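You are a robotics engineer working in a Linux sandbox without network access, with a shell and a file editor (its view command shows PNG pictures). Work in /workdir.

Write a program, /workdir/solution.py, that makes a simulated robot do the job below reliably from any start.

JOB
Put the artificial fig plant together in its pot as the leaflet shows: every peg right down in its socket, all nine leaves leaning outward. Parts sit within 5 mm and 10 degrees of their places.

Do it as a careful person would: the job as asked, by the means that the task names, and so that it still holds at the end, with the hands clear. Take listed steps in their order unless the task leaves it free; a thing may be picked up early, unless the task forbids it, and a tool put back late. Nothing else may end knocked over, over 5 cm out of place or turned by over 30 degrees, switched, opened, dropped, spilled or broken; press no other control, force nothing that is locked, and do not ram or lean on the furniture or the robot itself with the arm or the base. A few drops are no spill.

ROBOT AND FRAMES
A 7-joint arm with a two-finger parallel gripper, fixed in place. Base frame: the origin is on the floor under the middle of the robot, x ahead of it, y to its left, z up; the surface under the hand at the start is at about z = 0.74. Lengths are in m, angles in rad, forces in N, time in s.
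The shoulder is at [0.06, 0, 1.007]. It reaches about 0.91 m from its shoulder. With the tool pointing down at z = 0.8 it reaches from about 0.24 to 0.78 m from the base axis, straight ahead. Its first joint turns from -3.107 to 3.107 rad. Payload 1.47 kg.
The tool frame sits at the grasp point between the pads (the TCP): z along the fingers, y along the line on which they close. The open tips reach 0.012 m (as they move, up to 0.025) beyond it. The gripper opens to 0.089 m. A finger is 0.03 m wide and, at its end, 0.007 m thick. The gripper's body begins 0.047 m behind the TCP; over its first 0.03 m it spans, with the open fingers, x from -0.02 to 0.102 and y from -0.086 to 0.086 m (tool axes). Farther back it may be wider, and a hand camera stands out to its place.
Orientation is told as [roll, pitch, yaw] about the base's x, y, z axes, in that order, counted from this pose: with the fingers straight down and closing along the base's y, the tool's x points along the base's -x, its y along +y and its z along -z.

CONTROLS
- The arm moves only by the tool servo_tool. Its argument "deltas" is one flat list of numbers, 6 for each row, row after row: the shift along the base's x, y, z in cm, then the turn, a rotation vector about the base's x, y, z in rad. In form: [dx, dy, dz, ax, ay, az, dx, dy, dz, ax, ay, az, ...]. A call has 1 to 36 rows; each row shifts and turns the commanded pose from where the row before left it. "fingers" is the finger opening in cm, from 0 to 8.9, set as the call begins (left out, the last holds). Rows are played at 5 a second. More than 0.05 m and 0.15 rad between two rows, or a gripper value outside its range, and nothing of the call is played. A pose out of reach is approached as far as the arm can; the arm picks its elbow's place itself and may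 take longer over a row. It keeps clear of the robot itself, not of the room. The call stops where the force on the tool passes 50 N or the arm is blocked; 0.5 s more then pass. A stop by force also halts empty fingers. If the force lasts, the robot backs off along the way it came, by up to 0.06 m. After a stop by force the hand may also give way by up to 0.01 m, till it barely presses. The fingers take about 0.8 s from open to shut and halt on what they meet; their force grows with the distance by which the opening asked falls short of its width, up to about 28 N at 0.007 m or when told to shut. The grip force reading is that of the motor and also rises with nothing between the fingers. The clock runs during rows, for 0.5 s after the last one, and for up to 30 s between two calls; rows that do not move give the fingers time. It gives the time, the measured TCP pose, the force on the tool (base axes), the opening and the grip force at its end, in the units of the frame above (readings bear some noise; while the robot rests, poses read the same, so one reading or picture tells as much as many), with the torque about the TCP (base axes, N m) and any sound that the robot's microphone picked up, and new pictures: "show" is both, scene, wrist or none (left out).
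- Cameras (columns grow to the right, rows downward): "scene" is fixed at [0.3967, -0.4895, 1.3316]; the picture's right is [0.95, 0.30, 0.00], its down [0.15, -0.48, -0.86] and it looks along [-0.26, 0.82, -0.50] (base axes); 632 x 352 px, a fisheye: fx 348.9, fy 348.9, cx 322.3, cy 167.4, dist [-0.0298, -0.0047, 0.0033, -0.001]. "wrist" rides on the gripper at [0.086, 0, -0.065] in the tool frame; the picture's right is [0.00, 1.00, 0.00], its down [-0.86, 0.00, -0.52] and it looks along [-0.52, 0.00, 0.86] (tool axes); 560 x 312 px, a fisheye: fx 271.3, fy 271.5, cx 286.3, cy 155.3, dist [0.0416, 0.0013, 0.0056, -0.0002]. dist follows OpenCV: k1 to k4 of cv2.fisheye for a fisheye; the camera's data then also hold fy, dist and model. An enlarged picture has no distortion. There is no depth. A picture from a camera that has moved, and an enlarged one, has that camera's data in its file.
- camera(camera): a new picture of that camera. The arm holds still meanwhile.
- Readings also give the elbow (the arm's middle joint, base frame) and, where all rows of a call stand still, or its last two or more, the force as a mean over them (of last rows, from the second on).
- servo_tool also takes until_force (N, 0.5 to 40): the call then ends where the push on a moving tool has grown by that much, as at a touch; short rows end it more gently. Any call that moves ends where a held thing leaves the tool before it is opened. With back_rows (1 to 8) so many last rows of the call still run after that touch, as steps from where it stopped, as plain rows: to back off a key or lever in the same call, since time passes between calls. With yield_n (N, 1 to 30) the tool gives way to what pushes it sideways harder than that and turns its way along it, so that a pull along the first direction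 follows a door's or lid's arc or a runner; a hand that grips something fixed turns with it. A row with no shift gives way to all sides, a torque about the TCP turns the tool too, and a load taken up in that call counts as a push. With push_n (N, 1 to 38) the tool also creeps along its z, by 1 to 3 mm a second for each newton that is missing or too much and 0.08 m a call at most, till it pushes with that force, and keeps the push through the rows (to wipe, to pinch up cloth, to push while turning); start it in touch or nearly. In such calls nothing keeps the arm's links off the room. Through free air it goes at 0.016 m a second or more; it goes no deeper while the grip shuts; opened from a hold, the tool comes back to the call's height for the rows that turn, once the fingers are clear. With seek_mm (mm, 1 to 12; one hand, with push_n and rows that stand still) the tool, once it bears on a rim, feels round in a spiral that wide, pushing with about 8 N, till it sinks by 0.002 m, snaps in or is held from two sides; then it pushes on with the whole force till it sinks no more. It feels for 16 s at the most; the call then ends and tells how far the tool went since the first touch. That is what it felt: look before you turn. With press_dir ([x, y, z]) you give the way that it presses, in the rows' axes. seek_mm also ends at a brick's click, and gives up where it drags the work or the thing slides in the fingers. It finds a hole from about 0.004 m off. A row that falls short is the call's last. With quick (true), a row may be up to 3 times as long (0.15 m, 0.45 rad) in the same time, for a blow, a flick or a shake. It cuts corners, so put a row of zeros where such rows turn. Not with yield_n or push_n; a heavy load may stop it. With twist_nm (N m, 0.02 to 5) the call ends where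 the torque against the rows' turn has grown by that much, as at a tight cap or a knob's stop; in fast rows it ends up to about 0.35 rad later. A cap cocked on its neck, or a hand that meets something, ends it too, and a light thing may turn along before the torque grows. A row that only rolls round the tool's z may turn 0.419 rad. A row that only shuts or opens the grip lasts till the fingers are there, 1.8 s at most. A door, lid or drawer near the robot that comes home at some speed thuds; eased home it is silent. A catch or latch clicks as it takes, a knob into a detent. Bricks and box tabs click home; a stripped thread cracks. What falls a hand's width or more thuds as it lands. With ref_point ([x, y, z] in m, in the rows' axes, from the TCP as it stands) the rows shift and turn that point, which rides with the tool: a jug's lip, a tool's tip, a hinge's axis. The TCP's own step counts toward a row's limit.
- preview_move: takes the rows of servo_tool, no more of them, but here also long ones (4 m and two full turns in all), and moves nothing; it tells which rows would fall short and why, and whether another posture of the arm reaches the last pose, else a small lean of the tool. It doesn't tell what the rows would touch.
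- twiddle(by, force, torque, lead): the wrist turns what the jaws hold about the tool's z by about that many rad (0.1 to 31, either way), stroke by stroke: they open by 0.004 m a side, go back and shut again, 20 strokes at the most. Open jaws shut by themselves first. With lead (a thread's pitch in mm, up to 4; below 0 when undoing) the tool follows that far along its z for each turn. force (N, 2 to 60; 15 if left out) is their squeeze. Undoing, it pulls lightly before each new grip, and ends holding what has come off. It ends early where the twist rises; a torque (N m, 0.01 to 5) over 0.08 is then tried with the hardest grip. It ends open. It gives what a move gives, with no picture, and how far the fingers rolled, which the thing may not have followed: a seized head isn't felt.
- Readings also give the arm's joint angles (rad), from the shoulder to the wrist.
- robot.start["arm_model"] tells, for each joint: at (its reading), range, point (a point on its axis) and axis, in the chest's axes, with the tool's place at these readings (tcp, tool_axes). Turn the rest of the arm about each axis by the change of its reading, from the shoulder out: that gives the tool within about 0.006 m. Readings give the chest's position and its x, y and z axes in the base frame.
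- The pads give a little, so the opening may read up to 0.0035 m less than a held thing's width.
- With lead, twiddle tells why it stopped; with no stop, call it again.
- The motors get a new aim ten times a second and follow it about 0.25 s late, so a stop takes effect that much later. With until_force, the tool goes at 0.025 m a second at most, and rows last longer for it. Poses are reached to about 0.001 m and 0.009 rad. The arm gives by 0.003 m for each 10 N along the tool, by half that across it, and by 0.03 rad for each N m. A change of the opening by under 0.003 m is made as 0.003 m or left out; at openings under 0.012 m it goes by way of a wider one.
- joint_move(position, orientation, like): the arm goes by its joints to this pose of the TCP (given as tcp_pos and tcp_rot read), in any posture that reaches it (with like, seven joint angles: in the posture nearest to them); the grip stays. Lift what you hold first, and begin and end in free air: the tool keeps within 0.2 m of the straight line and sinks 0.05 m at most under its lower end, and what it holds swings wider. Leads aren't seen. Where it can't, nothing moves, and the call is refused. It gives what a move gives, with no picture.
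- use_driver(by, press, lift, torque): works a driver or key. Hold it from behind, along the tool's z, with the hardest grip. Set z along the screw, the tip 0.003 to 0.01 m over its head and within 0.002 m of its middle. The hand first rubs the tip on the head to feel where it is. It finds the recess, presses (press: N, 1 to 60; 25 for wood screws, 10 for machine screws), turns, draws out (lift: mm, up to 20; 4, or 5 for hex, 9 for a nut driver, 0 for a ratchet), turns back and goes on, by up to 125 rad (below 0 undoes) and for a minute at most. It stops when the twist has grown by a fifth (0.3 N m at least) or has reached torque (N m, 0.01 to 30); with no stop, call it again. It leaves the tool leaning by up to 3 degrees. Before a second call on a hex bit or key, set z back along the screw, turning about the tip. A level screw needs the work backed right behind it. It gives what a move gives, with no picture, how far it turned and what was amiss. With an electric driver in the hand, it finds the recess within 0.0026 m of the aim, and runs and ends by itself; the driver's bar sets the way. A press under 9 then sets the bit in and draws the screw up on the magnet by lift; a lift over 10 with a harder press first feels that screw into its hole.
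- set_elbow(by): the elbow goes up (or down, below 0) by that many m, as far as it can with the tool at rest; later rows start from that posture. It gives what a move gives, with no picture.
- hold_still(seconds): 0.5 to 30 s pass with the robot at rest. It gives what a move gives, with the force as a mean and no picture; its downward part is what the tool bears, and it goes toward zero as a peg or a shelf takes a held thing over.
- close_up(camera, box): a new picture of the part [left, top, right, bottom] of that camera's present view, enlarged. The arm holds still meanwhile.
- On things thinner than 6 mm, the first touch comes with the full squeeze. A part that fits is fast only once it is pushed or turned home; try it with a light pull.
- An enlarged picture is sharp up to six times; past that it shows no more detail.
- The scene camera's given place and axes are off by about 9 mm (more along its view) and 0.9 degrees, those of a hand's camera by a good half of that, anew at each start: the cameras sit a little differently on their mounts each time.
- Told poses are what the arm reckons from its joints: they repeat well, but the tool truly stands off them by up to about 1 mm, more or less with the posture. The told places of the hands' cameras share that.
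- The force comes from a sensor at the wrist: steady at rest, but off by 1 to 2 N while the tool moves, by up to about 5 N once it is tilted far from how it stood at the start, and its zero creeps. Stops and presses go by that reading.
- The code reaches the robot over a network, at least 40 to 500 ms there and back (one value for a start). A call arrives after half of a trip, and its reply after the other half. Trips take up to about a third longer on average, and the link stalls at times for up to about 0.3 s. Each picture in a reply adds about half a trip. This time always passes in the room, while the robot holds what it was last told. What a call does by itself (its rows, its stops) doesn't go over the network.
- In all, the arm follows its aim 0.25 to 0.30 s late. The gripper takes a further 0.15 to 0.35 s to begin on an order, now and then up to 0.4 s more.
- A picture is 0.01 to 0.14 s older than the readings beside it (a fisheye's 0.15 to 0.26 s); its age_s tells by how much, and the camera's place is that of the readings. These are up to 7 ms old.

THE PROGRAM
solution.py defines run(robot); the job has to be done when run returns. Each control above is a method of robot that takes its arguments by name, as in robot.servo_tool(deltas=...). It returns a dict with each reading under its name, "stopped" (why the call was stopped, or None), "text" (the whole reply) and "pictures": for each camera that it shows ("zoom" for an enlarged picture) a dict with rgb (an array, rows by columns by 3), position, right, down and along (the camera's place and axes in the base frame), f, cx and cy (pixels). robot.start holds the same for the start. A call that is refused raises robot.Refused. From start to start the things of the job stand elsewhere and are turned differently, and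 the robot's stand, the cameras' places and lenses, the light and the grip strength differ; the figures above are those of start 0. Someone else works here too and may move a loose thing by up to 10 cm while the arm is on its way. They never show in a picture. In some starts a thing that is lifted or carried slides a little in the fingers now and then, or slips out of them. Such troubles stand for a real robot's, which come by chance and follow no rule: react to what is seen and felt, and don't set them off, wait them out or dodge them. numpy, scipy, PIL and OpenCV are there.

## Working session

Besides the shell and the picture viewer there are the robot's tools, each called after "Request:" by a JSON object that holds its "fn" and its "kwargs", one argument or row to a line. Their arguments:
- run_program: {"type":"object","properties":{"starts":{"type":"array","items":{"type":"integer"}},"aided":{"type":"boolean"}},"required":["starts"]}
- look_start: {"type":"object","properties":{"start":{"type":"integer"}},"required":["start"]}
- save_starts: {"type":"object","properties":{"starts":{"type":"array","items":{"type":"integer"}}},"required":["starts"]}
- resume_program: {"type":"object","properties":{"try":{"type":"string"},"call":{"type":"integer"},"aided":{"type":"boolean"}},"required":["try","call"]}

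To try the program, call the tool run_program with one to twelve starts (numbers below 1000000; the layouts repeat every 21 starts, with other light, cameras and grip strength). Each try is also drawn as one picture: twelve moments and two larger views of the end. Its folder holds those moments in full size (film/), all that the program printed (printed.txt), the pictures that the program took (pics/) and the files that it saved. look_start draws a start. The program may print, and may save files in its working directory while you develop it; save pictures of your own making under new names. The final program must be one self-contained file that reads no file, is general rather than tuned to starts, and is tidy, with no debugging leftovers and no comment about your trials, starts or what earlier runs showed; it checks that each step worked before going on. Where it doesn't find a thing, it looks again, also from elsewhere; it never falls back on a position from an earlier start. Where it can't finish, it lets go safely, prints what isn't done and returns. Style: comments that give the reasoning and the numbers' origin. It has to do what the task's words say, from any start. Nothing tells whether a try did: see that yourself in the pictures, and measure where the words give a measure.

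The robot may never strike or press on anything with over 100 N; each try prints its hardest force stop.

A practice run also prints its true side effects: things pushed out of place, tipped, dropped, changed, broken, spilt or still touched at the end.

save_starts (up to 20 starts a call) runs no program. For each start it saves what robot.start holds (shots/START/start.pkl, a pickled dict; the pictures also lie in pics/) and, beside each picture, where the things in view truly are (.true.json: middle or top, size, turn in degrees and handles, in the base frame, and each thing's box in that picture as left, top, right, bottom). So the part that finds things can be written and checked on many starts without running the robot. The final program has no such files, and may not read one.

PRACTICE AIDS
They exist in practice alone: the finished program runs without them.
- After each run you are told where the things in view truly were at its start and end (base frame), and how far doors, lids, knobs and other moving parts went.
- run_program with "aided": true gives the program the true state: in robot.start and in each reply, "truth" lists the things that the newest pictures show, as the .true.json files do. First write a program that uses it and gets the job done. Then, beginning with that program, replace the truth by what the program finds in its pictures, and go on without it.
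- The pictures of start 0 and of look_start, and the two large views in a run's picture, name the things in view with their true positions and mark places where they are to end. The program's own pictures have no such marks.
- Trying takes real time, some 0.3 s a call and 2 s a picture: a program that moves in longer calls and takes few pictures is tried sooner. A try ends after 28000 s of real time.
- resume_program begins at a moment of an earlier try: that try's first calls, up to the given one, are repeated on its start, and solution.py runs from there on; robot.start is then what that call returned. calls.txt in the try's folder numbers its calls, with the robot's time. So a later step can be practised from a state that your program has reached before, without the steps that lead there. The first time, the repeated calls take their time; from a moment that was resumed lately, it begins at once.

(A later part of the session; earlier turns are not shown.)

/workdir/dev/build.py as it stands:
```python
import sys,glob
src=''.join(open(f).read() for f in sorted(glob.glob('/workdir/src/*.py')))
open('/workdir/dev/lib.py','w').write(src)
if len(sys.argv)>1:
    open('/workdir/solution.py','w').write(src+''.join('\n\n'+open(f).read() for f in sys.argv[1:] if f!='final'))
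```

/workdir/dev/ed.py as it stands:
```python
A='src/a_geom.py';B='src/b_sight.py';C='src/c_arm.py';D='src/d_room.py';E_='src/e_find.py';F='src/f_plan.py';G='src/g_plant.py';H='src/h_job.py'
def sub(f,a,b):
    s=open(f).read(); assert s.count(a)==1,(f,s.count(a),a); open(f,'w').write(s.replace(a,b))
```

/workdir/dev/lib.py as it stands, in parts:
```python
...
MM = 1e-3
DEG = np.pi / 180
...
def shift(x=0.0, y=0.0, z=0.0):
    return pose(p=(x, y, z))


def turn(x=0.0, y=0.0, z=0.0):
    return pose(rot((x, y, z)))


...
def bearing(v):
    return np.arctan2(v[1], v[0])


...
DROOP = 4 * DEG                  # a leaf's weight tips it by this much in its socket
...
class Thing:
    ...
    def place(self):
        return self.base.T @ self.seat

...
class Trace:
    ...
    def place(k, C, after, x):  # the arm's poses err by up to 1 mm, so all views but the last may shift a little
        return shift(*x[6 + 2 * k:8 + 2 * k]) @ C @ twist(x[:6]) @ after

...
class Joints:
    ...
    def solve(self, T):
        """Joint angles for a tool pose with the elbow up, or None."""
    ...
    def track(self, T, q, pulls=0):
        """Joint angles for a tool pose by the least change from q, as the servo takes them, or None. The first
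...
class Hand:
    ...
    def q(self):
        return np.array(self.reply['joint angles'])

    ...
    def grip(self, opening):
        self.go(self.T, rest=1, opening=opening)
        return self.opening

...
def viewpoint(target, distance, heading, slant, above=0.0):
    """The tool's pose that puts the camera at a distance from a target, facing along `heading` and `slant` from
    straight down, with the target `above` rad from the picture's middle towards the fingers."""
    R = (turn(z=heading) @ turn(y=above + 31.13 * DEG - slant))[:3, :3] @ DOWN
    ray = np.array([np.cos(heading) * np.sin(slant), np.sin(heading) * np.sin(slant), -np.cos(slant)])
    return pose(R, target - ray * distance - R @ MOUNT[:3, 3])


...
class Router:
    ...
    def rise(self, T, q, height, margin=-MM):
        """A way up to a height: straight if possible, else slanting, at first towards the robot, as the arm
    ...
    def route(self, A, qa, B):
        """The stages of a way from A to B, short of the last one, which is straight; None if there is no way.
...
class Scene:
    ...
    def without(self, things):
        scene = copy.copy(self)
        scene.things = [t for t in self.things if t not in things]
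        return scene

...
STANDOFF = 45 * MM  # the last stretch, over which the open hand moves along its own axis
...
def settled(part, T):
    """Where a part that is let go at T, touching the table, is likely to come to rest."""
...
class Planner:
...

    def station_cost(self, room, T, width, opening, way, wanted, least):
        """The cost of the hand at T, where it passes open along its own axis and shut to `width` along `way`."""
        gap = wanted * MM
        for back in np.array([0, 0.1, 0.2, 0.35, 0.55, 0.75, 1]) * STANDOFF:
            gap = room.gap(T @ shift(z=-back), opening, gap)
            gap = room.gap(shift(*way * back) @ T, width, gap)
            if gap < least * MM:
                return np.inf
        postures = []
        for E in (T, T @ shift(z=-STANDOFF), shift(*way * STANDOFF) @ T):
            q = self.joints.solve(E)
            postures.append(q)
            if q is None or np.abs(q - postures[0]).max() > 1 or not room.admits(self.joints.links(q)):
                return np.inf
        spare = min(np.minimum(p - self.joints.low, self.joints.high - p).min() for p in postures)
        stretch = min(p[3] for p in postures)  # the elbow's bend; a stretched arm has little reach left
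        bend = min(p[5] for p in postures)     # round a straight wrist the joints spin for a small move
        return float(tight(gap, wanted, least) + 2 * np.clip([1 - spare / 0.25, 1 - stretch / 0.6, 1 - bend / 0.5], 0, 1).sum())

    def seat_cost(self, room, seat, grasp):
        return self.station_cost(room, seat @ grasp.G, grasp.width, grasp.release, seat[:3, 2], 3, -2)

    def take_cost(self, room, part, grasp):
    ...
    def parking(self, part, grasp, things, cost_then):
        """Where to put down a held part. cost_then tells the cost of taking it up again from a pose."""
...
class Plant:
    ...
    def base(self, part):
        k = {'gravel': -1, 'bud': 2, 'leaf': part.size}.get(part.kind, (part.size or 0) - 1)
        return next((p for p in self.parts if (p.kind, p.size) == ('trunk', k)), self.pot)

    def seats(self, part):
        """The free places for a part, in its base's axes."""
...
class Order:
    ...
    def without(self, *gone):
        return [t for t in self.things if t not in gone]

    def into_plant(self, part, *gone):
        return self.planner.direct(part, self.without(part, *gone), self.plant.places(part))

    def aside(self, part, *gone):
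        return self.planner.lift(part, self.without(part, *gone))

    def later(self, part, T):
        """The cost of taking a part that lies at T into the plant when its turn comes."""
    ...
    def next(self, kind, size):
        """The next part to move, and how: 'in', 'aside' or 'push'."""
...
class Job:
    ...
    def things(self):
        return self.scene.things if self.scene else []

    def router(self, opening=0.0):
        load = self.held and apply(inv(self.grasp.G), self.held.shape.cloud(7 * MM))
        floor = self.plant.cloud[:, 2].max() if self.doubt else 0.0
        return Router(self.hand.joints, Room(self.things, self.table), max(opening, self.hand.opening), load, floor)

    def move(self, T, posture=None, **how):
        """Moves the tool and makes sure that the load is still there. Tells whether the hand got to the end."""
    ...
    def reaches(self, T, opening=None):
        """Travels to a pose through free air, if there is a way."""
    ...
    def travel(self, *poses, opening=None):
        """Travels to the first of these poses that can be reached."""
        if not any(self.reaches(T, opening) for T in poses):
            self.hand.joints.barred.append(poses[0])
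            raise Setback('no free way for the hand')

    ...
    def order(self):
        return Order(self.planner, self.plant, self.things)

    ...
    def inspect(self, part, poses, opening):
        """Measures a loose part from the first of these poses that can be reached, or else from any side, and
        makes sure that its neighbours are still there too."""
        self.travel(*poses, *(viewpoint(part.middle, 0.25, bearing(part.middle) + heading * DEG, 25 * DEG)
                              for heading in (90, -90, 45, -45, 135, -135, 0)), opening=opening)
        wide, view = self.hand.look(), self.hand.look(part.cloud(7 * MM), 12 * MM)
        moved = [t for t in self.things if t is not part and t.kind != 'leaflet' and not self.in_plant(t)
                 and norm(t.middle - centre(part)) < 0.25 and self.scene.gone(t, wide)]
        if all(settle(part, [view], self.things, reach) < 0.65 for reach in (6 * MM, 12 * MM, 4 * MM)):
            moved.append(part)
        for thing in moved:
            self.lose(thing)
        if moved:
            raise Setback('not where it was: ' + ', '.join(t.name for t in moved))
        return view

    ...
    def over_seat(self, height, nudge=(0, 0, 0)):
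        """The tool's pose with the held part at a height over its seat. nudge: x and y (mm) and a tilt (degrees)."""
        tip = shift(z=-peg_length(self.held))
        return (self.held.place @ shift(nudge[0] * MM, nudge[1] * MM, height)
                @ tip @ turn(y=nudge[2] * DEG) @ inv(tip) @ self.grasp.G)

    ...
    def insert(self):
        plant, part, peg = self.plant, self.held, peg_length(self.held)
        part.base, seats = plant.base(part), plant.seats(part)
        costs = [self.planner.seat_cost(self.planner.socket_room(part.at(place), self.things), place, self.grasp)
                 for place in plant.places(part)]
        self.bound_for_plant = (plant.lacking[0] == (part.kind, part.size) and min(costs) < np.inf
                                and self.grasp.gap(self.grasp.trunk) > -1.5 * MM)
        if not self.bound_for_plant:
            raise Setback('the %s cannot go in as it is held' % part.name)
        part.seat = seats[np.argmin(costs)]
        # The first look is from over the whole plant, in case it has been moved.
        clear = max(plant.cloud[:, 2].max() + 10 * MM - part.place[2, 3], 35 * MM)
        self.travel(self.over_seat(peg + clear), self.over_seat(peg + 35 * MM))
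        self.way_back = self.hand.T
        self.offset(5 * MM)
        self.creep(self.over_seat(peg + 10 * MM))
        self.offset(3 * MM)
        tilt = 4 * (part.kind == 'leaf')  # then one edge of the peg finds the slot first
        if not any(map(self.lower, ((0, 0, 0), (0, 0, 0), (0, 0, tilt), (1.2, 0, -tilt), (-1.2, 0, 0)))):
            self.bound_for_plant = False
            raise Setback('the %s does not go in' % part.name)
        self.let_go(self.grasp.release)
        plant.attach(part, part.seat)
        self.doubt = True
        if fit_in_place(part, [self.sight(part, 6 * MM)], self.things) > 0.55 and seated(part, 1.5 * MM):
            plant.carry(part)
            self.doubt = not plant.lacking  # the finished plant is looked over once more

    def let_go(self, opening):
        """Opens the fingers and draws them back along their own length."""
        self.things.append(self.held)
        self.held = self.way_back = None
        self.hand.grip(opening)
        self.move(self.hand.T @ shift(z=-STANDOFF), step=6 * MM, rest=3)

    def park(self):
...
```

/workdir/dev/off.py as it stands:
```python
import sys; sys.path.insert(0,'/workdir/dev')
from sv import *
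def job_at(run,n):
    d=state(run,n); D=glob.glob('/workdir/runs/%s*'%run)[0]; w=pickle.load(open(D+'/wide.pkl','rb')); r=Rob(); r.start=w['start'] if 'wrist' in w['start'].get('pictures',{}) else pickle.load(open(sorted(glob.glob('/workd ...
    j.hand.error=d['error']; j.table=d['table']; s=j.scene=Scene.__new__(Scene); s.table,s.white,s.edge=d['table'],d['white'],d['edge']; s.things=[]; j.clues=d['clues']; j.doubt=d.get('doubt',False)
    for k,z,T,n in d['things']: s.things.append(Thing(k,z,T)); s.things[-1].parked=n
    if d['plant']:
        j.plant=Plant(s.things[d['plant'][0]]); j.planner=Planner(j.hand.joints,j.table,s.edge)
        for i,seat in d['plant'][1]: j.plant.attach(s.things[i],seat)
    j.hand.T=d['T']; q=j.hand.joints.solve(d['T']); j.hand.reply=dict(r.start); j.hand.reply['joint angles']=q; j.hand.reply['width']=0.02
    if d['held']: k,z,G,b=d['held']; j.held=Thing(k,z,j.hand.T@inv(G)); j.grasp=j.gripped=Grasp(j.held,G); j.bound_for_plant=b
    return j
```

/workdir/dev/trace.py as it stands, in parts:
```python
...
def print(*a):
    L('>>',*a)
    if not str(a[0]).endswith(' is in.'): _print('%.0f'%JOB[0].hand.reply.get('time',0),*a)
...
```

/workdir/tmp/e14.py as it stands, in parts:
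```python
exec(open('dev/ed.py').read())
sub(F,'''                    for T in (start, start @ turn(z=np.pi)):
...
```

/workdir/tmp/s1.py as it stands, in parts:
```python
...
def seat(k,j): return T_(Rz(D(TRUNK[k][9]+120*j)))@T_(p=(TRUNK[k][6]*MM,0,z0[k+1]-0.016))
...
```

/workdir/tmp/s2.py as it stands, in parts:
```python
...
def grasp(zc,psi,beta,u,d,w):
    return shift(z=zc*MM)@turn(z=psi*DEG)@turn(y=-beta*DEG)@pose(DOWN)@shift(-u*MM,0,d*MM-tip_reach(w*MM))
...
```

```bash
cd /workdir && python - <<'EOF'
exec(open('dev/ed.py').read())
sub(F,'''    def station_cost(self, room, T, width, opening, way, wanted, least):
''','''    def station_cost(self, room, T, width, opening, way, wanted, least, standoff=STANDOFF):
''')
sub(F,'''        for E in (T, T @ shift(z=-STANDOFF), shift(*way * STANDOFF) @ T):
''','''        for E in (T, T @ shift(z=-standoff), shift(*way * standoff) @ T):
''')
sub(F,'''        return self.station_cost(room, seat @ grasp.G, grasp.width, grasp.release, seat[:3, 2], 3, -2)
''','''        """The top of the plant may be at the end of the arm's reach; then half the standoff has to do."""
        station = room, seat @ grasp.G, grasp.width, grasp.release, seat[:3, 2], 3, -2
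        cost = self.station_cost(*station)
        return cost if cost < np.inf else 1 + self.station_cost(*station, STANDOFF / 2)
''')
sub(H,'''        self.travel(self.over_seat(peg + clear), self.over_seat(peg + 35 * MM))
''','''        self.travel(*(self.over_seat(peg + height) for height in (clear, 35 * MM, 15 * MM)))
''')
sub(H,'''        """Opens the fingers and draws them back along their own length."""
        self.things.append(self.held)
        self.held = self.way_back = None
        self.hand.grip(opening)
        self.move(self.hand.T @ shift(z=-STANDOFF), step=6 * MM, rest=3)
''','''        """Opens the fingers and draws them back along their own length, as far as the arm reaches."""
        hand = self.hand
        self.things.append(self.held)
        self.held = self.way_back = None
        hand.grip(opening)
        ends = [hand.T @ shift(z=-share * STANDOFF) for share in (1, 0.75, 0.5)]
        self.move(next((T for T in ends if hand.joints.track(T, hand.q) is not None), ends[-1]), step=6 * MM, rest=3)
''')
sub(H,'''        self.travel(*poses, *(viewpoint(part.middle, 0.25, bearing(part.middle) + heading * DEG, 25 * DEG)
                              for heading in (90, -90, 45, -45, 135, -135, 0)), opening=opening)
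''','''        self.travel(*poses, *(viewpoint(part.middle, 0.25, bearing(part.middle) + heading * DEG, slant * DEG)
                              for slant in (25, 50) for heading in (90, -90, 45, -45, 135, -135, 0)), opening=opening)
''')
EOF
python dev/build.py; cat > tmp/a12.py <<'EOF'
import sys,time; sys.path.insert(0,'/workdir/dev')
from off import *
j=job_at('030_start78',706); o=j.order(); part=[t for t in o.loose if t.kind=='leaf'][0]; P=j.planner; J=P.joints
p=o.aside(part); E=P.parking(part,p.grasp,o.without(part),lambda E:o.later(part,E)); print(E[:3,3]); part.T=settled(part,E)
p=o.into_plant(part); print(p.cost,o.next('leaf',2)[1])
j.things.remove(part); j.held=part; j.grasp=p.grasp; part.base=j.plant.base(part); part.seat=j.plant.seats(part)[0]
A=shift(z=STANDOFF)@part.T@p.grasp.G; j.hand.reply['width']=0.0125
for h in (0.08,0.035,0.015):
    B=j.over_seat(0.015+h); r=j.router().route(A,J.solve(A),B); print(h,r and [T[:3,3].round(3) for T,q in r],B[:3,3])
part.T=part.place@turn(y=DROOP); j.things.append(part); j.held=None;  j.hand.reply['width']=0.017
bud=[t for t in j.things if t.kind=='bud'][0]; B=viewpoint(bud.middle,0.25,bearing(bud.middle),0.5)
for s in (1,0.75,0.5):
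    A=part.place@p.grasp.G@shift(z=-s*STANDOFF); q=J.solve(A)
    if q is None: continue
    r=j.router().route(A,q,B); print(s,A[:3,3],q.round(2),r and [T[:3,3].round(3) for T,q in r],[j.router().rise(A,q,0.74+h) is not None for h in (0.35,0.41,0.47)])
EOF
python tmp/a12.py
```

```text
[ 0.77       -0.03000001  0.75088648]
3.276287751822811 in
0.08 None [0.54913942 0.34795432 1.1044687 ]
0.035 [array([ 0.758, -0.05 ,  1.15 ]), array([0.649, 0.196, 1.125]), array([0.498, 0.315, 1.15 ])] [0.54858138 0.3469903  1.05948249]
0.015 [array([ 0.758, -0.05 ,  1.15 ]), array([0.649, 0.196, 1.125]), array([0.498, 0.315, 1.15 ])] [0.54833336 0.34656185 1.03948862]
0.75 [0.55157364 0.35153886 1.04258002] [ 0.65  0.81 -0.01  0.61 -0.07  1.91 -0.36] [array([0.45 , 0.287, 1.15 ]), array([0.548, 0.178, 1.141]), array([0.609, 0.021, 1.15 ])] [True, True, True]
0.5 [0.55036953 0.34966563 1.03155262] [ 0.65  0.74 -0.    0.76 -0.07  1.83 -0.36] [array([0.55, 0.23, 1.15]), array([0.596, 0.117, 1.14 ]), array([0.609, 0.021, 1.15 ])] [True, True, True]
```

```bash
cd /workdir; ls; wc -l src/*; cat dev/build.py; cat dev/opt.py
```

```text
dev
pics
runs
shots
solution.py
src
src_bak_021
src_bak_023
src_bak_026
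src_bak_030
start0
tmp
   407 src/a_geom.py
   219 src/b_sight.py
   199 src/c_arm.py
   102 src/d_room.py
   283 src/e_find.py
   366 src/f_plan.py
   194 src/g_plant.py
   515 src/h_job.py
  2285 total
import sys,glob
src=''.join(open(f).read() for f in sorted(glob.glob('/workdir/src/*.py')))
open('/workdir/dev/lib.py','w').write(src)
if len(sys.argv)>1:
    open('/workdir/solution.py','w').write(src+''.join('\n\n'+open(f).read() for f in sys.argv[1:] if f!='final'))
import sys,pickle,subprocess
# usage: opt.py STOP [statefile] [python edits on d]
s='STOP=%s\n'%sys.argv[1]
if len(sys.argv)>2:
    d=pickle.load(open(sys.argv[2],'rb'))
    import os; D=os.path.dirname(sys.argv[2]); d['call']=int(sys.argv[2].split('_')[-1][:-4])
    st=pickle.load(open(D+'/start0.pkl','rb')) if os.path.exists(D+'/start0.pkl') else pickle.load(open(D+'/wide.pkl','rb'))['start']
    d['start0']={k:v for k,v in st.items() if k not in('pictures','truth','text')}
    if len(sys.argv)>3: exec(sys.argv[3])
    s+='STATE=%r\n'%pickle.dumps(d)
open('tmp/opt.py','w').write(s)
subprocess.run('python dev/build.py dev/aid.py dev/trace.py tmp/opt.py',shell=True)
```

```bash
cd /workdir; cat src/a_geom.py src/b_sight.py
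```

```text
import collections
import contextlib
import copy
import functools
import itertools

import cv2
import numpy as np
from scipy import ndimage
from scipy.spatial import cKDTree
from scipy.spatial.transform import Rotation

MM = 1e-3
DEG = np.pi / 180
UP = np.array([0.0, 0.0, 1.0])
DOWN = np.diag([-1.0, 1.0, -1.0])  # the tool's axes at roll = pitch = yaw = 0


# ---------------------------------------------------------------- rigid motions (4 x 4 matrices, metres)

def pose(R=np.eye(3), p=(0, 0, 0)):
    T = np.eye(4)
    T[:3, :3], T[:3, 3] = R, p
    return T


def rot(vector):
    return cv2.Rodrigues(np.asarray(vector, float))[0]


def rotvec(R):
    return Rotation.from_matrix(R).as_rotvec()


def shift(x=0.0, y=0.0, z=0.0):
    return pose(p=(x, y, z))


def turn(x=0.0, y=0.0, z=0.0):
    return pose(rot((x, y, z)))


def twist(six):
    return pose(rot(six[3:]), six[:3])


def inv(T):
    return pose(T[:3, :3].T, -T[:3, :3].T @ T[:3, 3])


def apply(T, X):
    return X @ T[:3, :3].T + T[:3, 3]


def norm(v):
    return np.linalg.norm(v, axis=-1)


def unit(v):
    return v / (norm(v)[..., None] + 1e-18)


def wrap(angle):
    return (angle + np.pi) % (2 * np.pi) - np.pi


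def bearing(v):
    return np.arctan2(v[1], v[0])


def apart(A, B):
    """Distance and angle between two poses."""
    return norm(A[:3, 3] - B[:3, 3]), norm(rotvec(A[:3, :3] @ B[:3, :3].T))


def lean(T):
    """Angle between a pose's z and the vertical."""
    return np.arccos(np.clip(T[2, 2], -1, 1))


# ---------------------------------------------------------------- meshes (built in millimetres)
# A piece is a grid of points: rings one after another (closed), or an open sheet.

def circle(r, n=24):
    a = np.arange(n) * 2 * np.pi / n
    return r * np.c_[np.cos(a), np.sin(a)]


def polygon(corners, n=24):
    c = np.array(corners, float)
    f = np.arange(n // len(c))[:, None] / (n // len(c))
    return np.concatenate([a + (b - a) * f for a, b in zip(c, np.roll(c, -1, 0))])


def oblong(a, b, n=24):
    return np.roll(polygon([(a / 2, b / 2), (-a / 2, b / 2), (-a / 2, -b / 2), (a / 2, -b / 2)], n), n // 8, 0)


def loft(rings, T=np.eye(4)):
    return apply(T, np.array([np.c_[xy, np.full(len(xy), z)] for xy, z in rings])), True


def lathe(profile, n=24):
    return loft([(circle(max(r, 0.01), n), z) for r, z in profile])


def prism(xy, z0, z1, T=np.eye(4)):
    middle = xy.mean(0) + (xy - xy.mean(0)) * 0.001
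    return loft([(middle, z0), (xy, z0), (xy, z1), (middle, z1)], T)


def block(x0, x1, y0, y1, z0, z1):
    return prism(np.array([(x0, y0), (x1, y0), (x1, y1), (x0, y1)], float), z0, z1)


def tube(path, n=12):
    """A round bar along points (x, z, radius) of the xz plane."""
    path = np.array(path, float)
    c = circle(1, n)
    rings = [np.c_[x + r * c[:, 0] * tz, r * c[:, 1], z - r * c[:, 0] * tx]
             for (x, z, r), (tx, tz) in zip(path, unit(np.gradient(path[:, :2], axis=0)))]
    ends = [g.mean(0) + (g - g.mean(0)) * 0.01 for g in (rings[0], rings[-1])]
    return np.array(ends[:1] + rings + ends[1:]), True


class Shape:
    """A mesh that can tell its outline as seen from any point, and give points spread over its surface."""

    def __init__(self, pieces):
        tris, edges, normals, tri_piece, edge_piece = [], [], [], [], []
        for k, (G, closed) in enumerate(pieces):
            G = (np.concatenate([G, G[:, :1]], 1) if closed else G) * MM
            a, b, c, d = G[:-1, :-1], G[:-1, 1:], G[1:, 1:], G[1:, :-1]
            tris += [np.stack([a, b, c], 2).reshape(-1, 3, 3), np.stack([a, c, d], 2).reshape(-1, 3, 3)]
            tri_piece += [k] * (2 * len(tris[-1]))
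            n = unit(np.cross(c - a, d - b))
            rows = np.concatenate([n[:1] * 0, n, n[:1] * 0])
            cols = np.concatenate([n[:, -1:], n] if closed else [n[:, :1] * 0, n, n[:, :1] * 0], 1)
            m = cols.shape[1] - 1
            for A, B, n1, n2 in ((G[:, :-1], G[:, 1:], rows[:-1], rows[1:]),
                                 (G[:-1, :m], G[1:, :m], cols[:, :-1], cols[:, 1:])):
                edges.append(np.stack([A, B], 2).reshape(-1, 2, 3))
                normals.append(np.stack([n1, n2], 2).reshape(-1, 2, 3))
                edge_piece += [k] * len(edges[-1])
        self.tris, self.edges, self.normals = map(np.concatenate, (tris, edges, normals))
        self.tri_piece, self.edge_piece = np.array(tri_piece), np.array(edge_piece)
        sheet = np.array([not closed for _, closed in pieces])
        self.two_sided = sheet[self.tri_piece]
        self.tri_normal = np.cross(self.tris[:, 1] - self.tris[:, 0], self.tris[:, 2] - self.tris[:, 0])
        border = (norm(self.normals) == 0).any(1)
        self.rim = border & sheet[self.edge_piece]
        self.crease = ((self.normals[:, 0] * self.normals[:, 1]).sum(1) < 0.6) & ~border & ~sheet[self.edge_piece]
        self.usable = np.ones(len(self.edges), bool)
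        self.corners = np.unique(self.tris.reshape(-1, 3).round(5), axis=0)
        self.middle = (self.corners.min(0) + self.corners.max(0)) / 2
        self.radius = norm(self.corners - self.middle).max()
        self.clouds = {}

    def facing(self, eye):
        return self.tris[(((eye - self.tris[:, 0]) * self.tri_normal).sum(1) > 1e-10) | self.two_sided]

    def outline(self, eye, count):
        """Evenly spaced points on silhouettes and creases: places, directions, silhouette or not, piece."""
        side = np.einsum('ijk,ik->ij', self.normals, eye - self.edges.mean(1))
        silhouette = (side[:, 0] * side[:, 1] < 0) | self.rim
        i = np.flatnonzero((silhouette | self.crease & (side > 0).any(1)) & self.usable)
        step = self.edges[i, 1] - self.edges[i, 0]
        ends = np.cumsum(norm(step))
        t = (np.arange(count) + 0.5) * ends[-1] / count
        j = np.searchsorted(ends, t)
        along = unit(step[j])
        return self.edges[i[j], 1] - along * (ends[j] - t)[:, None], along, silhouette[i[j]], self.edge_piece[i[j]]

    def cloud(self, gap, without=()):
        """Surface points about `gap` apart, leaving out the pieces named."""
        if (gap, without) not in self.clouds:
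            tris = self.tris[~np.isin(self.tri_piece, without)]
            cuts = np.ceil(norm(tris - np.roll(tris, 1, 1)).max(1) / gap).astype(int) + 1
            points = []
            for n in np.unique(cuts):
                share = np.array([(i, j, n - i - j) for i in range(n + 1) for j in range(n + 1 - i)]) / n
                points.append((share @ tris[cuts == n]).reshape(-1, 3))
            self.clouds[gap, without] = thinned(np.concatenate(points), gap)
        return self.clouds[gap, without]


def thinned(X, gap):
    cell = np.round(X / gap).astype(np.int64)
    return X[np.unique((cell[:, 0] * 8192 + cell[:, 1]) * 8192 + cell[:, 2], return_index=True)[1]]


# ---------------------------------------------------------------- the kit
# Sizes in mm, measured by fitting these meshes to enlarged pictures from several sides. A part's origin is the
# shoulder over its peg and z is the peg's axis; x points to a corner of a three-sided key, or to a leaf's blade.

SIZES = ('large', 'medium', 'small')
LENGTHS = ('long', 'medium', 'short')
POT_RIM, POT_FLOOR, POT_BOSS = 87.5, 72.0, 88.5
TRUNK_HEIGHT = (64.5, 56.0, 47.45)
TRUNK_RADIUS = (10.38, 9.65, 8.94)
CUP_RADIUS = (35.0, 30.0, 25.0)  # how far the three leaf cups stand from the trunk's axis
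CUP_BEARING = (60, 0, 60)        # the keys make the tiers alternate
CUP_BELOW_TOP = 16.0
TRUNK_PEG, LEAF_PEG, BUD_PEG = 19.4, 14.9, 17.0
COLLAR_RADIUS, COLLAR_HEIGHT = 6.15, 13.95
DROOP = 4 * DEG                  # a leaf's weight tips it by this much in its socket
PLATE, RAIL = 5.0, 26.0          # heights of a stem holder's floor and of its two rails


def cups(k):
    """Where the three leaves sit on trunk k, in its axes (metres)."""
    return [turn(z=(CUP_BEARING[k] + 120 * j) * DEG) @ shift(CUP_RADIUS[k] * MM, 0, (TRUNK_HEIGHT[k] - CUP_BELOW_TOP) * MM)
            for j in range(3)]


def top(k):
    """The three ways in which the next piece sits on trunk k, or on the pot's boss for k = -1."""
    return [turn(z=120 * j * DEG) @ shift(z=(TRUNK_HEIGHT[k] if k >= 0 else POT_BOSS) * MM) for j in range(3)]


def trunk_shape(k):
    """Pieces: body, peg, then cup and branch three times."""
    H, r = TRUNK_HEIGHT[k], TRUNK_RADIUS[k]
    hole = (polygon(circle(8.68, 3)), polygon(circle(7.38, 3)), circle(4.1))[k]
    flat, corner = ((4.76, 7.04), (4.18, 6.13), (3.56, 5.25))[k]
    half = (2 * flat - corner) / np.sqrt(3)
    key = np.concatenate([np.array([[corner, -half], [corner, half]]) @ rot(UP * 120 * j * DEG)[:2, :2].T
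                          for j in range(3)])
    pieces = [loft([(circle(0.01), 0), (circle(r - 0.9), 0), (circle(r - 0.3), 0.6), (circle(r), H - 0.6),
                    (circle(r - 0.6), H), (hole, H), (hole, H - 20), (hole * 0.001, H - 20)]),
              loft([(key * 0.001, -TRUNK_PEG), (key * 0.84, -TRUNK_PEG), (key, 1.2 - TRUNK_PEG), (key, 0)])]
    z, slot = H - CUP_BELOW_TOP, oblong(8.2, 5.2)
    cup = loft([(circle(0.01), z - 21.1), (circle(6.2), z - 21.1), (circle(7.42), z - 15.6), (circle(7.42), z - 0.6),
                (circle(6.82), z), (slot, z), (slot, z - 15), (slot * 0.001, z - 15)], shift(CUP_RADIUS[k]))
    branch = tube([(6, (12.3, 5.4, 5.2)[k], 3.77), (CUP_RADIUS[k] - 2, (28, 19.5, 10.9)[k], 3.77)])
    for j in range(3):
        T = turn(z=(CUP_BEARING[k] + 120 * j) * DEG)
        pieces += [(apply(T, cup[0]), True), (apply(T, branch[0]), True)]
    return Shape(pieces)


def blade_grid(k):
    """Right edge, midrib and left edge of a blade at 17 stations. The midrib's slope falls evenly along it."""
    first, last, length, width = ((43.3, 12.9, 118, 76.3), (55.2, 25.1, 93.9, 60.8), (65.3, 35.45, 69.9, 45.3))[k]
    s = np.array([0, 3, 8, 14, 21, 28, 35, 43, 51, 59, 67, 75, 82, 89, 94, 98, 100]) / 100
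    half = np.array([41, 287, 492, 581, 649, 640, 636, 722, 838, 924, 981, 979, 882, 755, 536, 310, 57]) * width / 2000
    curl = np.array([3, 61, 122, 129, 104, 98, 132, 175, 153, 132, 191, 236, 177, 106, 78, 49, 10]) * width / 2000
    slope = (first + (last - first) * s) * DEG
    t = np.c_[np.cos(slope), np.sin(slope)]
    rib = (9.78, 25.88) + np.r_[[[0, 0]], np.cumsum((t[1:] + t[:-1]) / 2 * np.diff(s)[:, None], 0)] * length
    edge = rib + np.c_[-t[:, 1], t[:, 0]] * curl[:, None]
    return np.stack([np.c_[xz[:, 0], side * half, xz[:, 1]] for side, xz in ((-1, edge), (0, rib), (1, edge))], 1)


def leaf_shape(k):
    """Pieces: collar, peg, stalk, blade."""
    blade, peg = blade_grid(k), oblong(8, 5, 8)
    end = blade[2, 1]
    return Shape([lathe([(0, 0), (COLLAR_RADIUS, 0), (COLLAR_RADIUS, COLLAR_HEIGHT), (2.92, 18.06), (0, 18.06)]),
                  loft([(peg * 0.001, -LEAF_PEG), (oblong(6, 3.76, 8), -LEAF_PEG), (peg, 1.32 - LEAF_PEG), (peg, 0)]),
                  tube([(0.26, 17.6, 2.54), (1.09, 20.63, 2.45), (3.05, 22.2, 2.35), (9.81, 25.91, 1.91),
                        (end[0] + 0.5, end[2] - 1.3, 1.45)]),
                  (blade, False)])


def bud_shape():
    """Pieces: collar with bud, peg."""
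    return Shape([lathe([(0, 0), (6.5, 0), (6.5, 12.4), (5, 15.4), (5.63, 18), (6.96, 22), (7.35, 26), (7.11, 31),
                         (5.93, 37), (4.05, 44), (1.98, 50), (0.3, 54.6)]),
                  lathe([(0, -BUD_PEG), (3.2, -BUD_PEG), (3.9, 1 - BUD_PEG), (3.9, 0)])])


def pot_shape():
    """Pieces: pot, boss. The origin is on the table."""
    hole = polygon(circle(9.79, 3))
    return Shape([lathe([(0, 0), (42.7, 0), (52.07, POT_RIM - 1), (51.07, POT_RIM), (48.46, POT_RIM),
                         (48, POT_RIM - 1), (47, POT_FLOOR), (1, POT_FLOOR)], 48),
                  loft([(circle(11.93), POT_FLOOR), (circle(11.93), POT_BOSS - 1.1), (circle(10.83), POT_BOSS),
                        (hole, POT_BOSS), (hole, POT_BOSS - 17), (hole * 0.001, POT_BOSS - 17)])])


def gravel_shape():
    """Pieces: collar, disc. The origin is on its underside."""
    return Shape([lathe([(17.05, 6), (17.05, 15.64), (12.67, 15.64), (12.67, 0)], 32),
                  lathe([(12.67, 0), (45.3, 0), (45.3, 6), (17.05, 6)], 48)])


def holder_shape():
    """x points from the near rail to the far one."""
    return Shape([block(-90, 90, -120, 120, 0, PLATE), block(-90, -56, -120, 120, PLATE, RAIL),
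                  block(33, 67, -120, 120, PLATE, RAIL)])


def leaflet_shape():
    """Pieces: a sheet that faces -x and leans back by 30 degrees, and the room taken by its prop."""
    shape = Shape([(np.array([[(x, -210, 2), (x, 210, 2)], [(57, -210, 265), (57, 210, 265)]], float), False)
                   for x in (-95, 96)])
    shape.usable = shape.edge_piece == 0
    return shape


# ---------------------------------------------------------------- the hand (mm, tool axes; measured in the same way)

def finger_shape():
    """Pad, plate and rib of the finger on the +y side; the origin is the middle of its tip's inner edge."""
    def slab(half, z0, z1, r, y0, y1):
        arc = circle(r, 12)[:4]
        side = np.r_[arc[::-1] * (1, -1) + (half - r, z0 + r), arc + (half - r, z1 - r)]
        return prism(np.r_[side, side[::-1] * (-1, 1)], -y1, -y0, turn(x=np.pi / 2))

    shape = Shape([slab(14.7, -38.7, -1.35, 2.8, 0, 2.05), slab(15.95, -40, 0, 3.95, 2.05, 7),
                   block(-7.9, 7.9, 7, 13, -40, -10.3)])
    shape.usable = (shape.edge_piece == 0) | (shape.edges[:, :, 2].max(1) > -30 * MM)  # the rest runs into the links
    return shape


def tip_reach(opening):
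    """How far the tips stand beyond the TCP: the fingers swing on links 55 mm long."""
    return (np.sqrt(55 ** 2 - (opening / 2 / MM - 8.94) ** 2) - 29.67) * MM


@functools.lru_cache(maxsize=64)
def hand_boxes(opening):
    """The hand's +y half as boxes: middles, half sizes, the rounding of the edges along y, and a margin."""
    h, t = opening / 2 / MM, tip_reach(opening) / MM
    boxes = np.array([(-14.7, 14.7, h, h + 4, t - 39, t - 1.3, 2.8, 0),                              # pad
                      (-16, 16, h + 2, h + 7, t - 45, t, 4, 0), (-8, 8, h + 7, h + 13, t - 45, t - 10, 0, 0),
                      (-15, 15, h + 2, h + 17, -70, t - 39, 0, 3), (-9, 9, h, h + 33, -80, t - 50, 0, 3),  # links
                      (-7, 7, h, min(h + 53, 87), -85, t - 58, 0, 3),
                      (-20, 25, -51, 51, -80, -46, 0, 5), (-30, 33, -51, 51, -120, -80, 0, 6),       # body
                      (-45, 45, -53, 53, -260, -120, 0, 8), (-58, 0, -18, 18, -117, -79, 0, 6),
                      (74, 110, -13, 13, -97, -61, 12, 6),                                           # camera
                      (30, 65, -6, 6, -130, -96, 0, 6), (60, 95, -6, 6, -112, -78, 0, 6)]) * MM
    low, high = boxes[:, 0:6:2], boxes[:, 1:6:2]
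    return (low + high) / 2, (high - low) / 2 - boxes[:, 6:7] * (1, 0, 1), boxes[:, 6], boxes[:, 7]


@functools.lru_cache(maxsize=64)
def links_shape(opening):
    """The links behind the fingers and the body, roughly: they hide most of a held leaf's blade."""
    middle, half = (part[3:7] / MM for part in hand_boxes(opening)[:2])
    return Shape([block(*np.c_[m * (1, side, 1) - h, m * (1, side, 1) + h].ravel())
                  for m, h in zip(middle, half + (2, 0, 2)) for side in (1, -1)])


def hand_gap(X, opening, most):
    """How far the nearest of some points (tool axes) is from the hand and its margins, up to `most`."""
    x, y, z = X.T
    keep = (z < 0.026 + most) & (np.abs(y) < 0.095 + most) & (np.abs(x - 0.026) < 0.09 + most)
    middle, half, rounding, margin = hand_boxes(opening)
    x, y, z = (np.abs(np.float32(v) - np.float32(middle[:, k, None])) - np.float32(half[:, k, None])
               for k, v in enumerate((x[keep], np.abs(y[keep]), z[keep])))
    near = np.nonzero(np.maximum(np.maximum(x, y), z) < np.float32(most + rounding + margin)[:, None])
    x, y, z = x[near], y[near], z[near]
    d = np.hypot(np.maximum(x, 0), np.maximum(z, 0)) + np.minimum(np.maximum(x, z), 0) - rounding[near[0]]
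    d = np.hypot(np.maximum(d, 0), np.maximum(y, 0)) + np.minimum(np.maximum(d, y), 0)
    return np.min(d - margin[near[0]], initial=most)


def hand_bottom(T, opening):
    """The height of the lowest point of the hand and its margins, for one pose of the tool or many."""
    middle, half, rounding, margin = hand_boxes(opening)
    x, y, z = (T[..., 2, k, None] for k in range(3))
    low = middle[:, 0] * x + middle[:, 2] * z - half[:, 0] * abs(x) - half[:, 2] * abs(z) \
        - (middle[:, 1] + half[:, 1]) * abs(y) - rounding * np.hypot(x, z) - margin
    return T[..., 2, 3] + low.min(-1)


FINGER = finger_shape()


class Thing:
    """Something in the room: its kind, its size (0 to 2, where there are three), its mesh and its pose."""
    BUILD = dict(pot=pot_shape, gravel=gravel_shape, trunk=trunk_shape, leaf=leaf_shape, bud=bud_shape,
                 holder=holder_shape, leaflet=leaflet_shape)
    shapes = {}

    def __init__(self, kind, size=None, T=None):
        if (kind, size) not in self.shapes:
            self.shapes[kind, size] = self.BUILD[kind](*(() if size is None else (size,)))
        self.kind, self.size, self.T = kind, size, T
        self.parked = 0  # how often it has been set aside
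        self.base = self.seat = None  # the thing that takes its peg, and its place in that thing's axes

    @property
    def shape(self):
        return self.shapes[self.kind, self.size]

    @property
    def name(self):
        if self.size is None:
            return 'gravel bed' if self.kind == 'gravel' else self.kind
        return '%s %s' % ((SIZES if self.kind == 'leaf' else LENGTHS)[self.size], self.kind)

    @property
    def middle(self):
        return apply(self.T, self.shape.middle)

    @property
    def place(self):
        return self.base.T @ self.seat

    def at(self, T):
        return Thing(self.kind, self.size, T)

    def cloud(self, gap, without=()):
        return apply(self.T, self.shape.cloud(gap, without))


# ---------------------------------------------------------------- pictures and outline fitting

# Where the wrist camera is said to sit on the tool. It is truly some millimetres off; see Hand.calibrate.
MOUNT = pose(rot((0, -31.13 * DEG, 0)) @ rot((0, 0, np.pi / 2)), (0.086, 0, -0.065))


def sample(image, u):
    return cv2.remap(image, u[..., 0].astype(np.float32), u[..., 1].astype(np.float32), cv2.INTER_LINEAR,
                     borderMode=cv2.BORDER_REPLICATE)


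class View:
    """A wrist picture with its lens, the camera's pose and the opening of the fingers that show in it."""

    def __init__(self, picture, opening, error):
        u, _, v = np.linalg.svd(np.array([picture['right'], picture['down'], picture['along']]).T)
        self.told = pose(u @ v, picture['position'])
        self.tool = self.told @ inv(MOUNT)
        self.T = self.told @ error
        self.opening, self.cover = opening, None
        self.f = np.array([picture['f'], picture.get('fy', picture['f'])])
        self.centre = np.array([picture['cx'], picture['cy']])
        self.dist = picture.get('dist')
        self.rgb = np.asarray(picture['rgb'])[..., :3]
        self.size = np.array(self.rgb.shape[1::-1])
        # The square root gives edges in the shade about as much weight as those in the light.
        self.soft = cv2.GaussianBlur(np.sqrt(self.rgb.astype(np.float32) / 255), (0, 0), 0.8)

    def pixels(self, X):
        """Camera axes to pixels."""
        if self.dist is None:
            return X[..., :2] / np.maximum(X[..., 2:], 1e-4) * self.f + self.centre
        r = np.hypot(X[..., 0], X[..., 1]) + 1e-12
        t = np.arctan2(r, X[..., 2])
        k, t2 = self.dist, t * t
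        bent = t * (1 + t2 * (k[0] + t2 * (k[1] + t2 * (k[2] + t2 * k[3]))))
        return X[..., :2] * (bent / r)[..., None] * self.f + self.centre

    def project(self, X):
        return self.pixels(apply(inv(self.T), X))

    def shows(self, u, margin=3):
        return ((u > margin) & (u < self.size - 1 - margin)).all(-1)

    def fingers(self):
        """The poses of the two fingers in the tool's axes."""
        return [turn(z=a) @ shift(0, self.opening / 2, tip_reach(self.opening)) for a in (0, np.pi)]

    def handed(self):
        """Which pixels the fingers and their links may cover."""
        if self.cover is None:
            self.cover = np.zeros(self.rgb.shape[:2], np.uint8)
            signs = np.array([(x, y, z) for x in (-1, 1) for y in (-1, 1) for z in (-1, 1)])
            for middle, half, rounding, _ in list(zip(*hand_boxes(self.opening)))[:7]:
                for side in (-1, 1):
                    corners = (middle + signs * (half + rounding * np.array([1, 0, 1]) + 1.5 * MM)) * (1, side, 1)
                    cv2.fillConvexPoly(self.cover, cv2.convexHull(self.project(apply(self.tool, corners)).astype(np.int32)), 1)
        return self.cover > 0

    def covered(self, things):
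        """Which pixels of a fisheye picture these things take up."""
        mask = np.zeros(self.rgb.shape[:2], np.uint8)
        for thing in things:
            u = self.project(thing.cloud(2.5 * MM))
            u = u[self.shows(u, 0)].round().astype(int)
            mask[u[:, 1], u[:, 0]] = 1
        return cv2.dilate(mask, np.ones((5, 5))) > 0

    def screen(self, things):
        """Triangles (camera axes) of the hand and of these things: what may stand in front of an edge."""
        placed = [(FINGER, self.tool @ F) for F in self.fingers()] + [(links_shape(self.opening), self.tool)]
        placed += [(t.shape, t.T) for t in things]
        return np.concatenate([apply(inv(self.T) @ T, shape.facing(apply(inv(T), self.T[:3, 3])))
                               for shape, T in placed])


def hidden(X, tris):
    """Which points lie behind a triangle (all in camera axes)."""
    tris = tris[(tris[:, :, 2] > 0.003).all(1)]
    flat, spots = tris[..., :2] / tris[..., 2:], X[:, :2] / np.maximum(X[:, 2:], 1e-4)
    tris = tris[((flat.max(1) >= spots.min(0)) & (flat.min(1) <= spots.max(0))).all(1)]
    a, b, c = tris[:, 0], tris[:, 1], tris[:, 2]
    normal = np.cross(b - a, c - a)
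    depth = (normal * a).sum(1)
    rays = X.astype(np.float32)

    def along(v):
        return rays @ (v * np.sign(depth)[:, None]).astype(np.float32).T

    within = (along(np.cross(a, b)) > 0) & (along(np.cross(b, c)) > 0) & (along(np.cross(c, a)) > 0)
    nearly = (1 - 0.3 * MM / norm(X))[:, None].astype(np.float32)  # an edge does not hide itself
    return (within & (along(normal) * nearly > np.abs(depth).astype(np.float32))).any(1)


class Trace:
    """A mesh's visible outline in one view, with the picture's edges that lie across it within `reach`."""
    PEAKS = 5

    def __init__(self, view, shape, C, screen, reach, count):
        eye = inv(C)[:3, 3]
        points, along, silhouette, piece = shape.outline(eye, count)
        X = apply(C, points)
        keep = view.shows(view.pixels(X)) & (X[:, 2] > 0.01)
        if keep.any():
            keep[keep] = ~hidden(X[keep], np.concatenate([apply(C, shape.facing(eye)), screen]))
        self.view, self.points, self.silhouette, self.piece = view, points[keep], silhouette[keep], piece[keep]
        if not keep.any():
            return
        X = X[keep]
        self.u = view.pixels(X)
        tangent = unit(view.pixels(X + along[keep] @ C[:3, :3].T * 1e-4) - self.u)
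        self.normal = np.c_[-tangent[:, 1], tangent[:, 0]]
        self.pixel = norm(X) / view.f[0]  # metres per pixel
        span = int(np.clip(reach / np.median(self.pixel), 3, 90)) + 2
        s = np.arange(-span, span + 1.0)
        line = self.u[:, None] + self.normal[:, None] * s[:, None]
        profile = sum(sample(view.soft, line + tangent[:, None] * aside) for aside in (-1.5, 0, 1.5)) / 3
        slope = norm(profile[:, 2:] - profile[:, :-2])
        peak = np.where((slope[:, 1:-1] >= slope[:, :-2]) & (slope[:, 1:-1] > slope[:, 2:]), slope[:, 1:-1], 0)
        j = np.argsort(-peak, axis=1)[:, :self.PEAKS]
        a, b, c = (np.take_along_axis(slope, j + k, 1) for k in range(3))
        between = np.clip(0.5 * (a - c) / np.minimum(a - 2 * b + c, -1e-9), -1, 1)
        self.offset = (s[j + 2] + between) * self.pixel[:, None]
        # Grain gives slopes of about 0.01; a clear edge 0.04 and more.
        height = np.take_along_axis(peak, j, 1)
        self.weight = np.clip((height - 0.012) / 0.03, 0, 1) * (0.6 + 0.4 * np.minimum(height / 0.15, 1))

    def hits(self):
        """For each point, whether an edge lies on it (to a pixel and the mesh's own 0.15 mm)."""
        return ((np.abs(self.offset) < self.pixel[:, None] + 0.15 * MM) & (self.weight > 0.1)).any(1)


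def align(links, sigma, reach, starts=60, count=700):
    """Finds the parameters that lay meshes on the edges in pictures.

    links: (view, shape, place, screen), where place(x) gives the mesh's pose in the camera's axes.
    sigma: how far each parameter may be from zero. reach: how far an outline may be from its edge at first.
    Each round shares every outline point out among the edges near it and solves for x, with a narrowing
    sense of "near". The first round sets out from many guesses, as wood grain and veins make false edges.
    Returns x and the traces at x.
    """
    random = np.random.default_rng(0)
    sigma = np.asarray(sigma, float)
    x = np.zeros(len(sigma))
    reaches = [reach] + [r for r in (reach / 2, 2.5 * MM, 1 * MM) if r < 0.7 * reach and r <= max(reach / 2, MM)]
    for reach in reaches + [0]:
        traces = [(Trace(view, shape, place(x), screen, reach, count), place) for view, shape, place, screen in links]
        traces = [(t, place) for t, place in traces if len(t.points)]
        if not traces or not reach:
            break
        J = np.concatenate([np.stack([
            ((t.view.pixels(apply(place(x + step), t.points)) - t.u) * t.normal).sum(1) * t.pixel * 1e3
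            for step in np.diag(sigma) * 1e-3], 1) for t, place in traces])
        offset, weight, pixel = (np.concatenate([getattr(t, name) for t, _ in traces])
                                 for name in ('offset', 'weight', 'pixel'))
        floor = 0.5 * pixel + 0.05 * MM
        z = random.normal(size=(starts, len(x)))
        z *= np.minimum(1, 0.6 * reach / (np.sqrt(((z @ J.T) ** 2).mean(1)) + 1e-9))[:, None]
        z[0] = 0
        pairs = (J[:, :, None] * J[:, None]).reshape(len(J), -1)
        for near in np.geomspace(reach / (4 if starts > 1 else 2.5), reach / 12, 7):
            spread = np.maximum(near, floor)
            miss = (offset - (z @ J.T)[..., None]) / spread[:, None]
            share = weight * np.exp(-0.5 * np.minimum(miss * miss, 60))
            # Neighbouring points err together, so about one in ten counts as a measurement.
            trust = 0.1 / (share.sum(2) + 0.2) / (0.5 * spread + 0.5 * floor) ** 2
            A = ((trust * share.sum(2)) @ pairs).reshape(len(z), len(x), len(x)) + np.eye(len(x))
            z = np.linalg.solve(A, ((trust * (share * offset).sum(2)) @ J - x / sigma)[..., None])[..., 0]
        score = share.max(2).sum(1) - 0.003 * len(J) * ((z + x / sigma) ** 2).sum(1)
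        x = x + z[score.argmax()] * sigma
        starts = max(1, starts // 8)
    return x, [t for t, _ in traces]


def agreement(traces, pieces=None):
    """The share of the visible silhouette that lies on an edge; too little in sight counts as none."""
    hits = [t.hits()[t.silhouette & (True if pieces is None else np.isin(t.piece, pieces))] for t in traces]
    return sum(h.sum() for h in hits) / max(sum(map(len, hits)), 25)


def fit(thing, views, others, sigma, reach, pivot=None, riders=(), **how):
    """Moves a thing's pose onto its outline in the views, and returns the agreement.

    sigma: shifts (mm) and turns (degrees) that are likely, along and about the axes of `pivot` (a pose in
    the thing's axes; its middle if left out). riders: things on it, whose outlines count too; they are not moved.
    """
    pivot = pose(p=thing.shape.middle) if pivot is None else pivot
    before = thing.T @ pivot

    def place(k, C, after, x):  # the arm's poses err by up to 1 mm, so all views but the last may shift a little
        return shift(*x[6 + 2 * k:8 + 2 * k]) @ C @ twist(x[:6]) @ after

    links = [(view, piece.shape, functools.partial(place, k, inv(view.T) @ before, inv(before) @ piece.T),
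              view.screen([t for t in others if t is not piece and may_hide(t, piece, view)]))
             for k, view in enumerate(views) for piece in [thing, *riders]]
    sigma = np.r_[np.multiply(sigma, [MM] * 3 + [DEG] * 3), np.full(2 * len(views) - 2, 0.5 * MM)]
    x, thing.traces = align(links, sigma, reach, **how)
    thing.T = before @ twist(x[:6]) @ inv(pivot)
    return agreement(thing.traces)


def refit(thing, views, others, tries, pivot=None):
    """Like fit, with ever wider tries (sigma, reach) until one agrees well. A wider one has to be clearly better."""
    start, results = thing.T, []
    for sigma, reach in tries:
        thing.T = start
        results.append((fit(thing, views, others, sigma, reach, pivot), thing.T))
        if results[-1][0] > 0.8:
            break
    agrees, thing.T = results[np.argmax([a - 0.08 * k for k, (a, _) in enumerate(results)])]
    return agrees


def may_hide(front, back, view):
    a, b = front.middle - view.T[:3, 3], back.middle - view.T[:3, 3]
    nearest = b * np.clip(a @ b / (b @ b), 0, 1)
    return norm(a - nearest) < front.shape.radius + back.shape.radius
```

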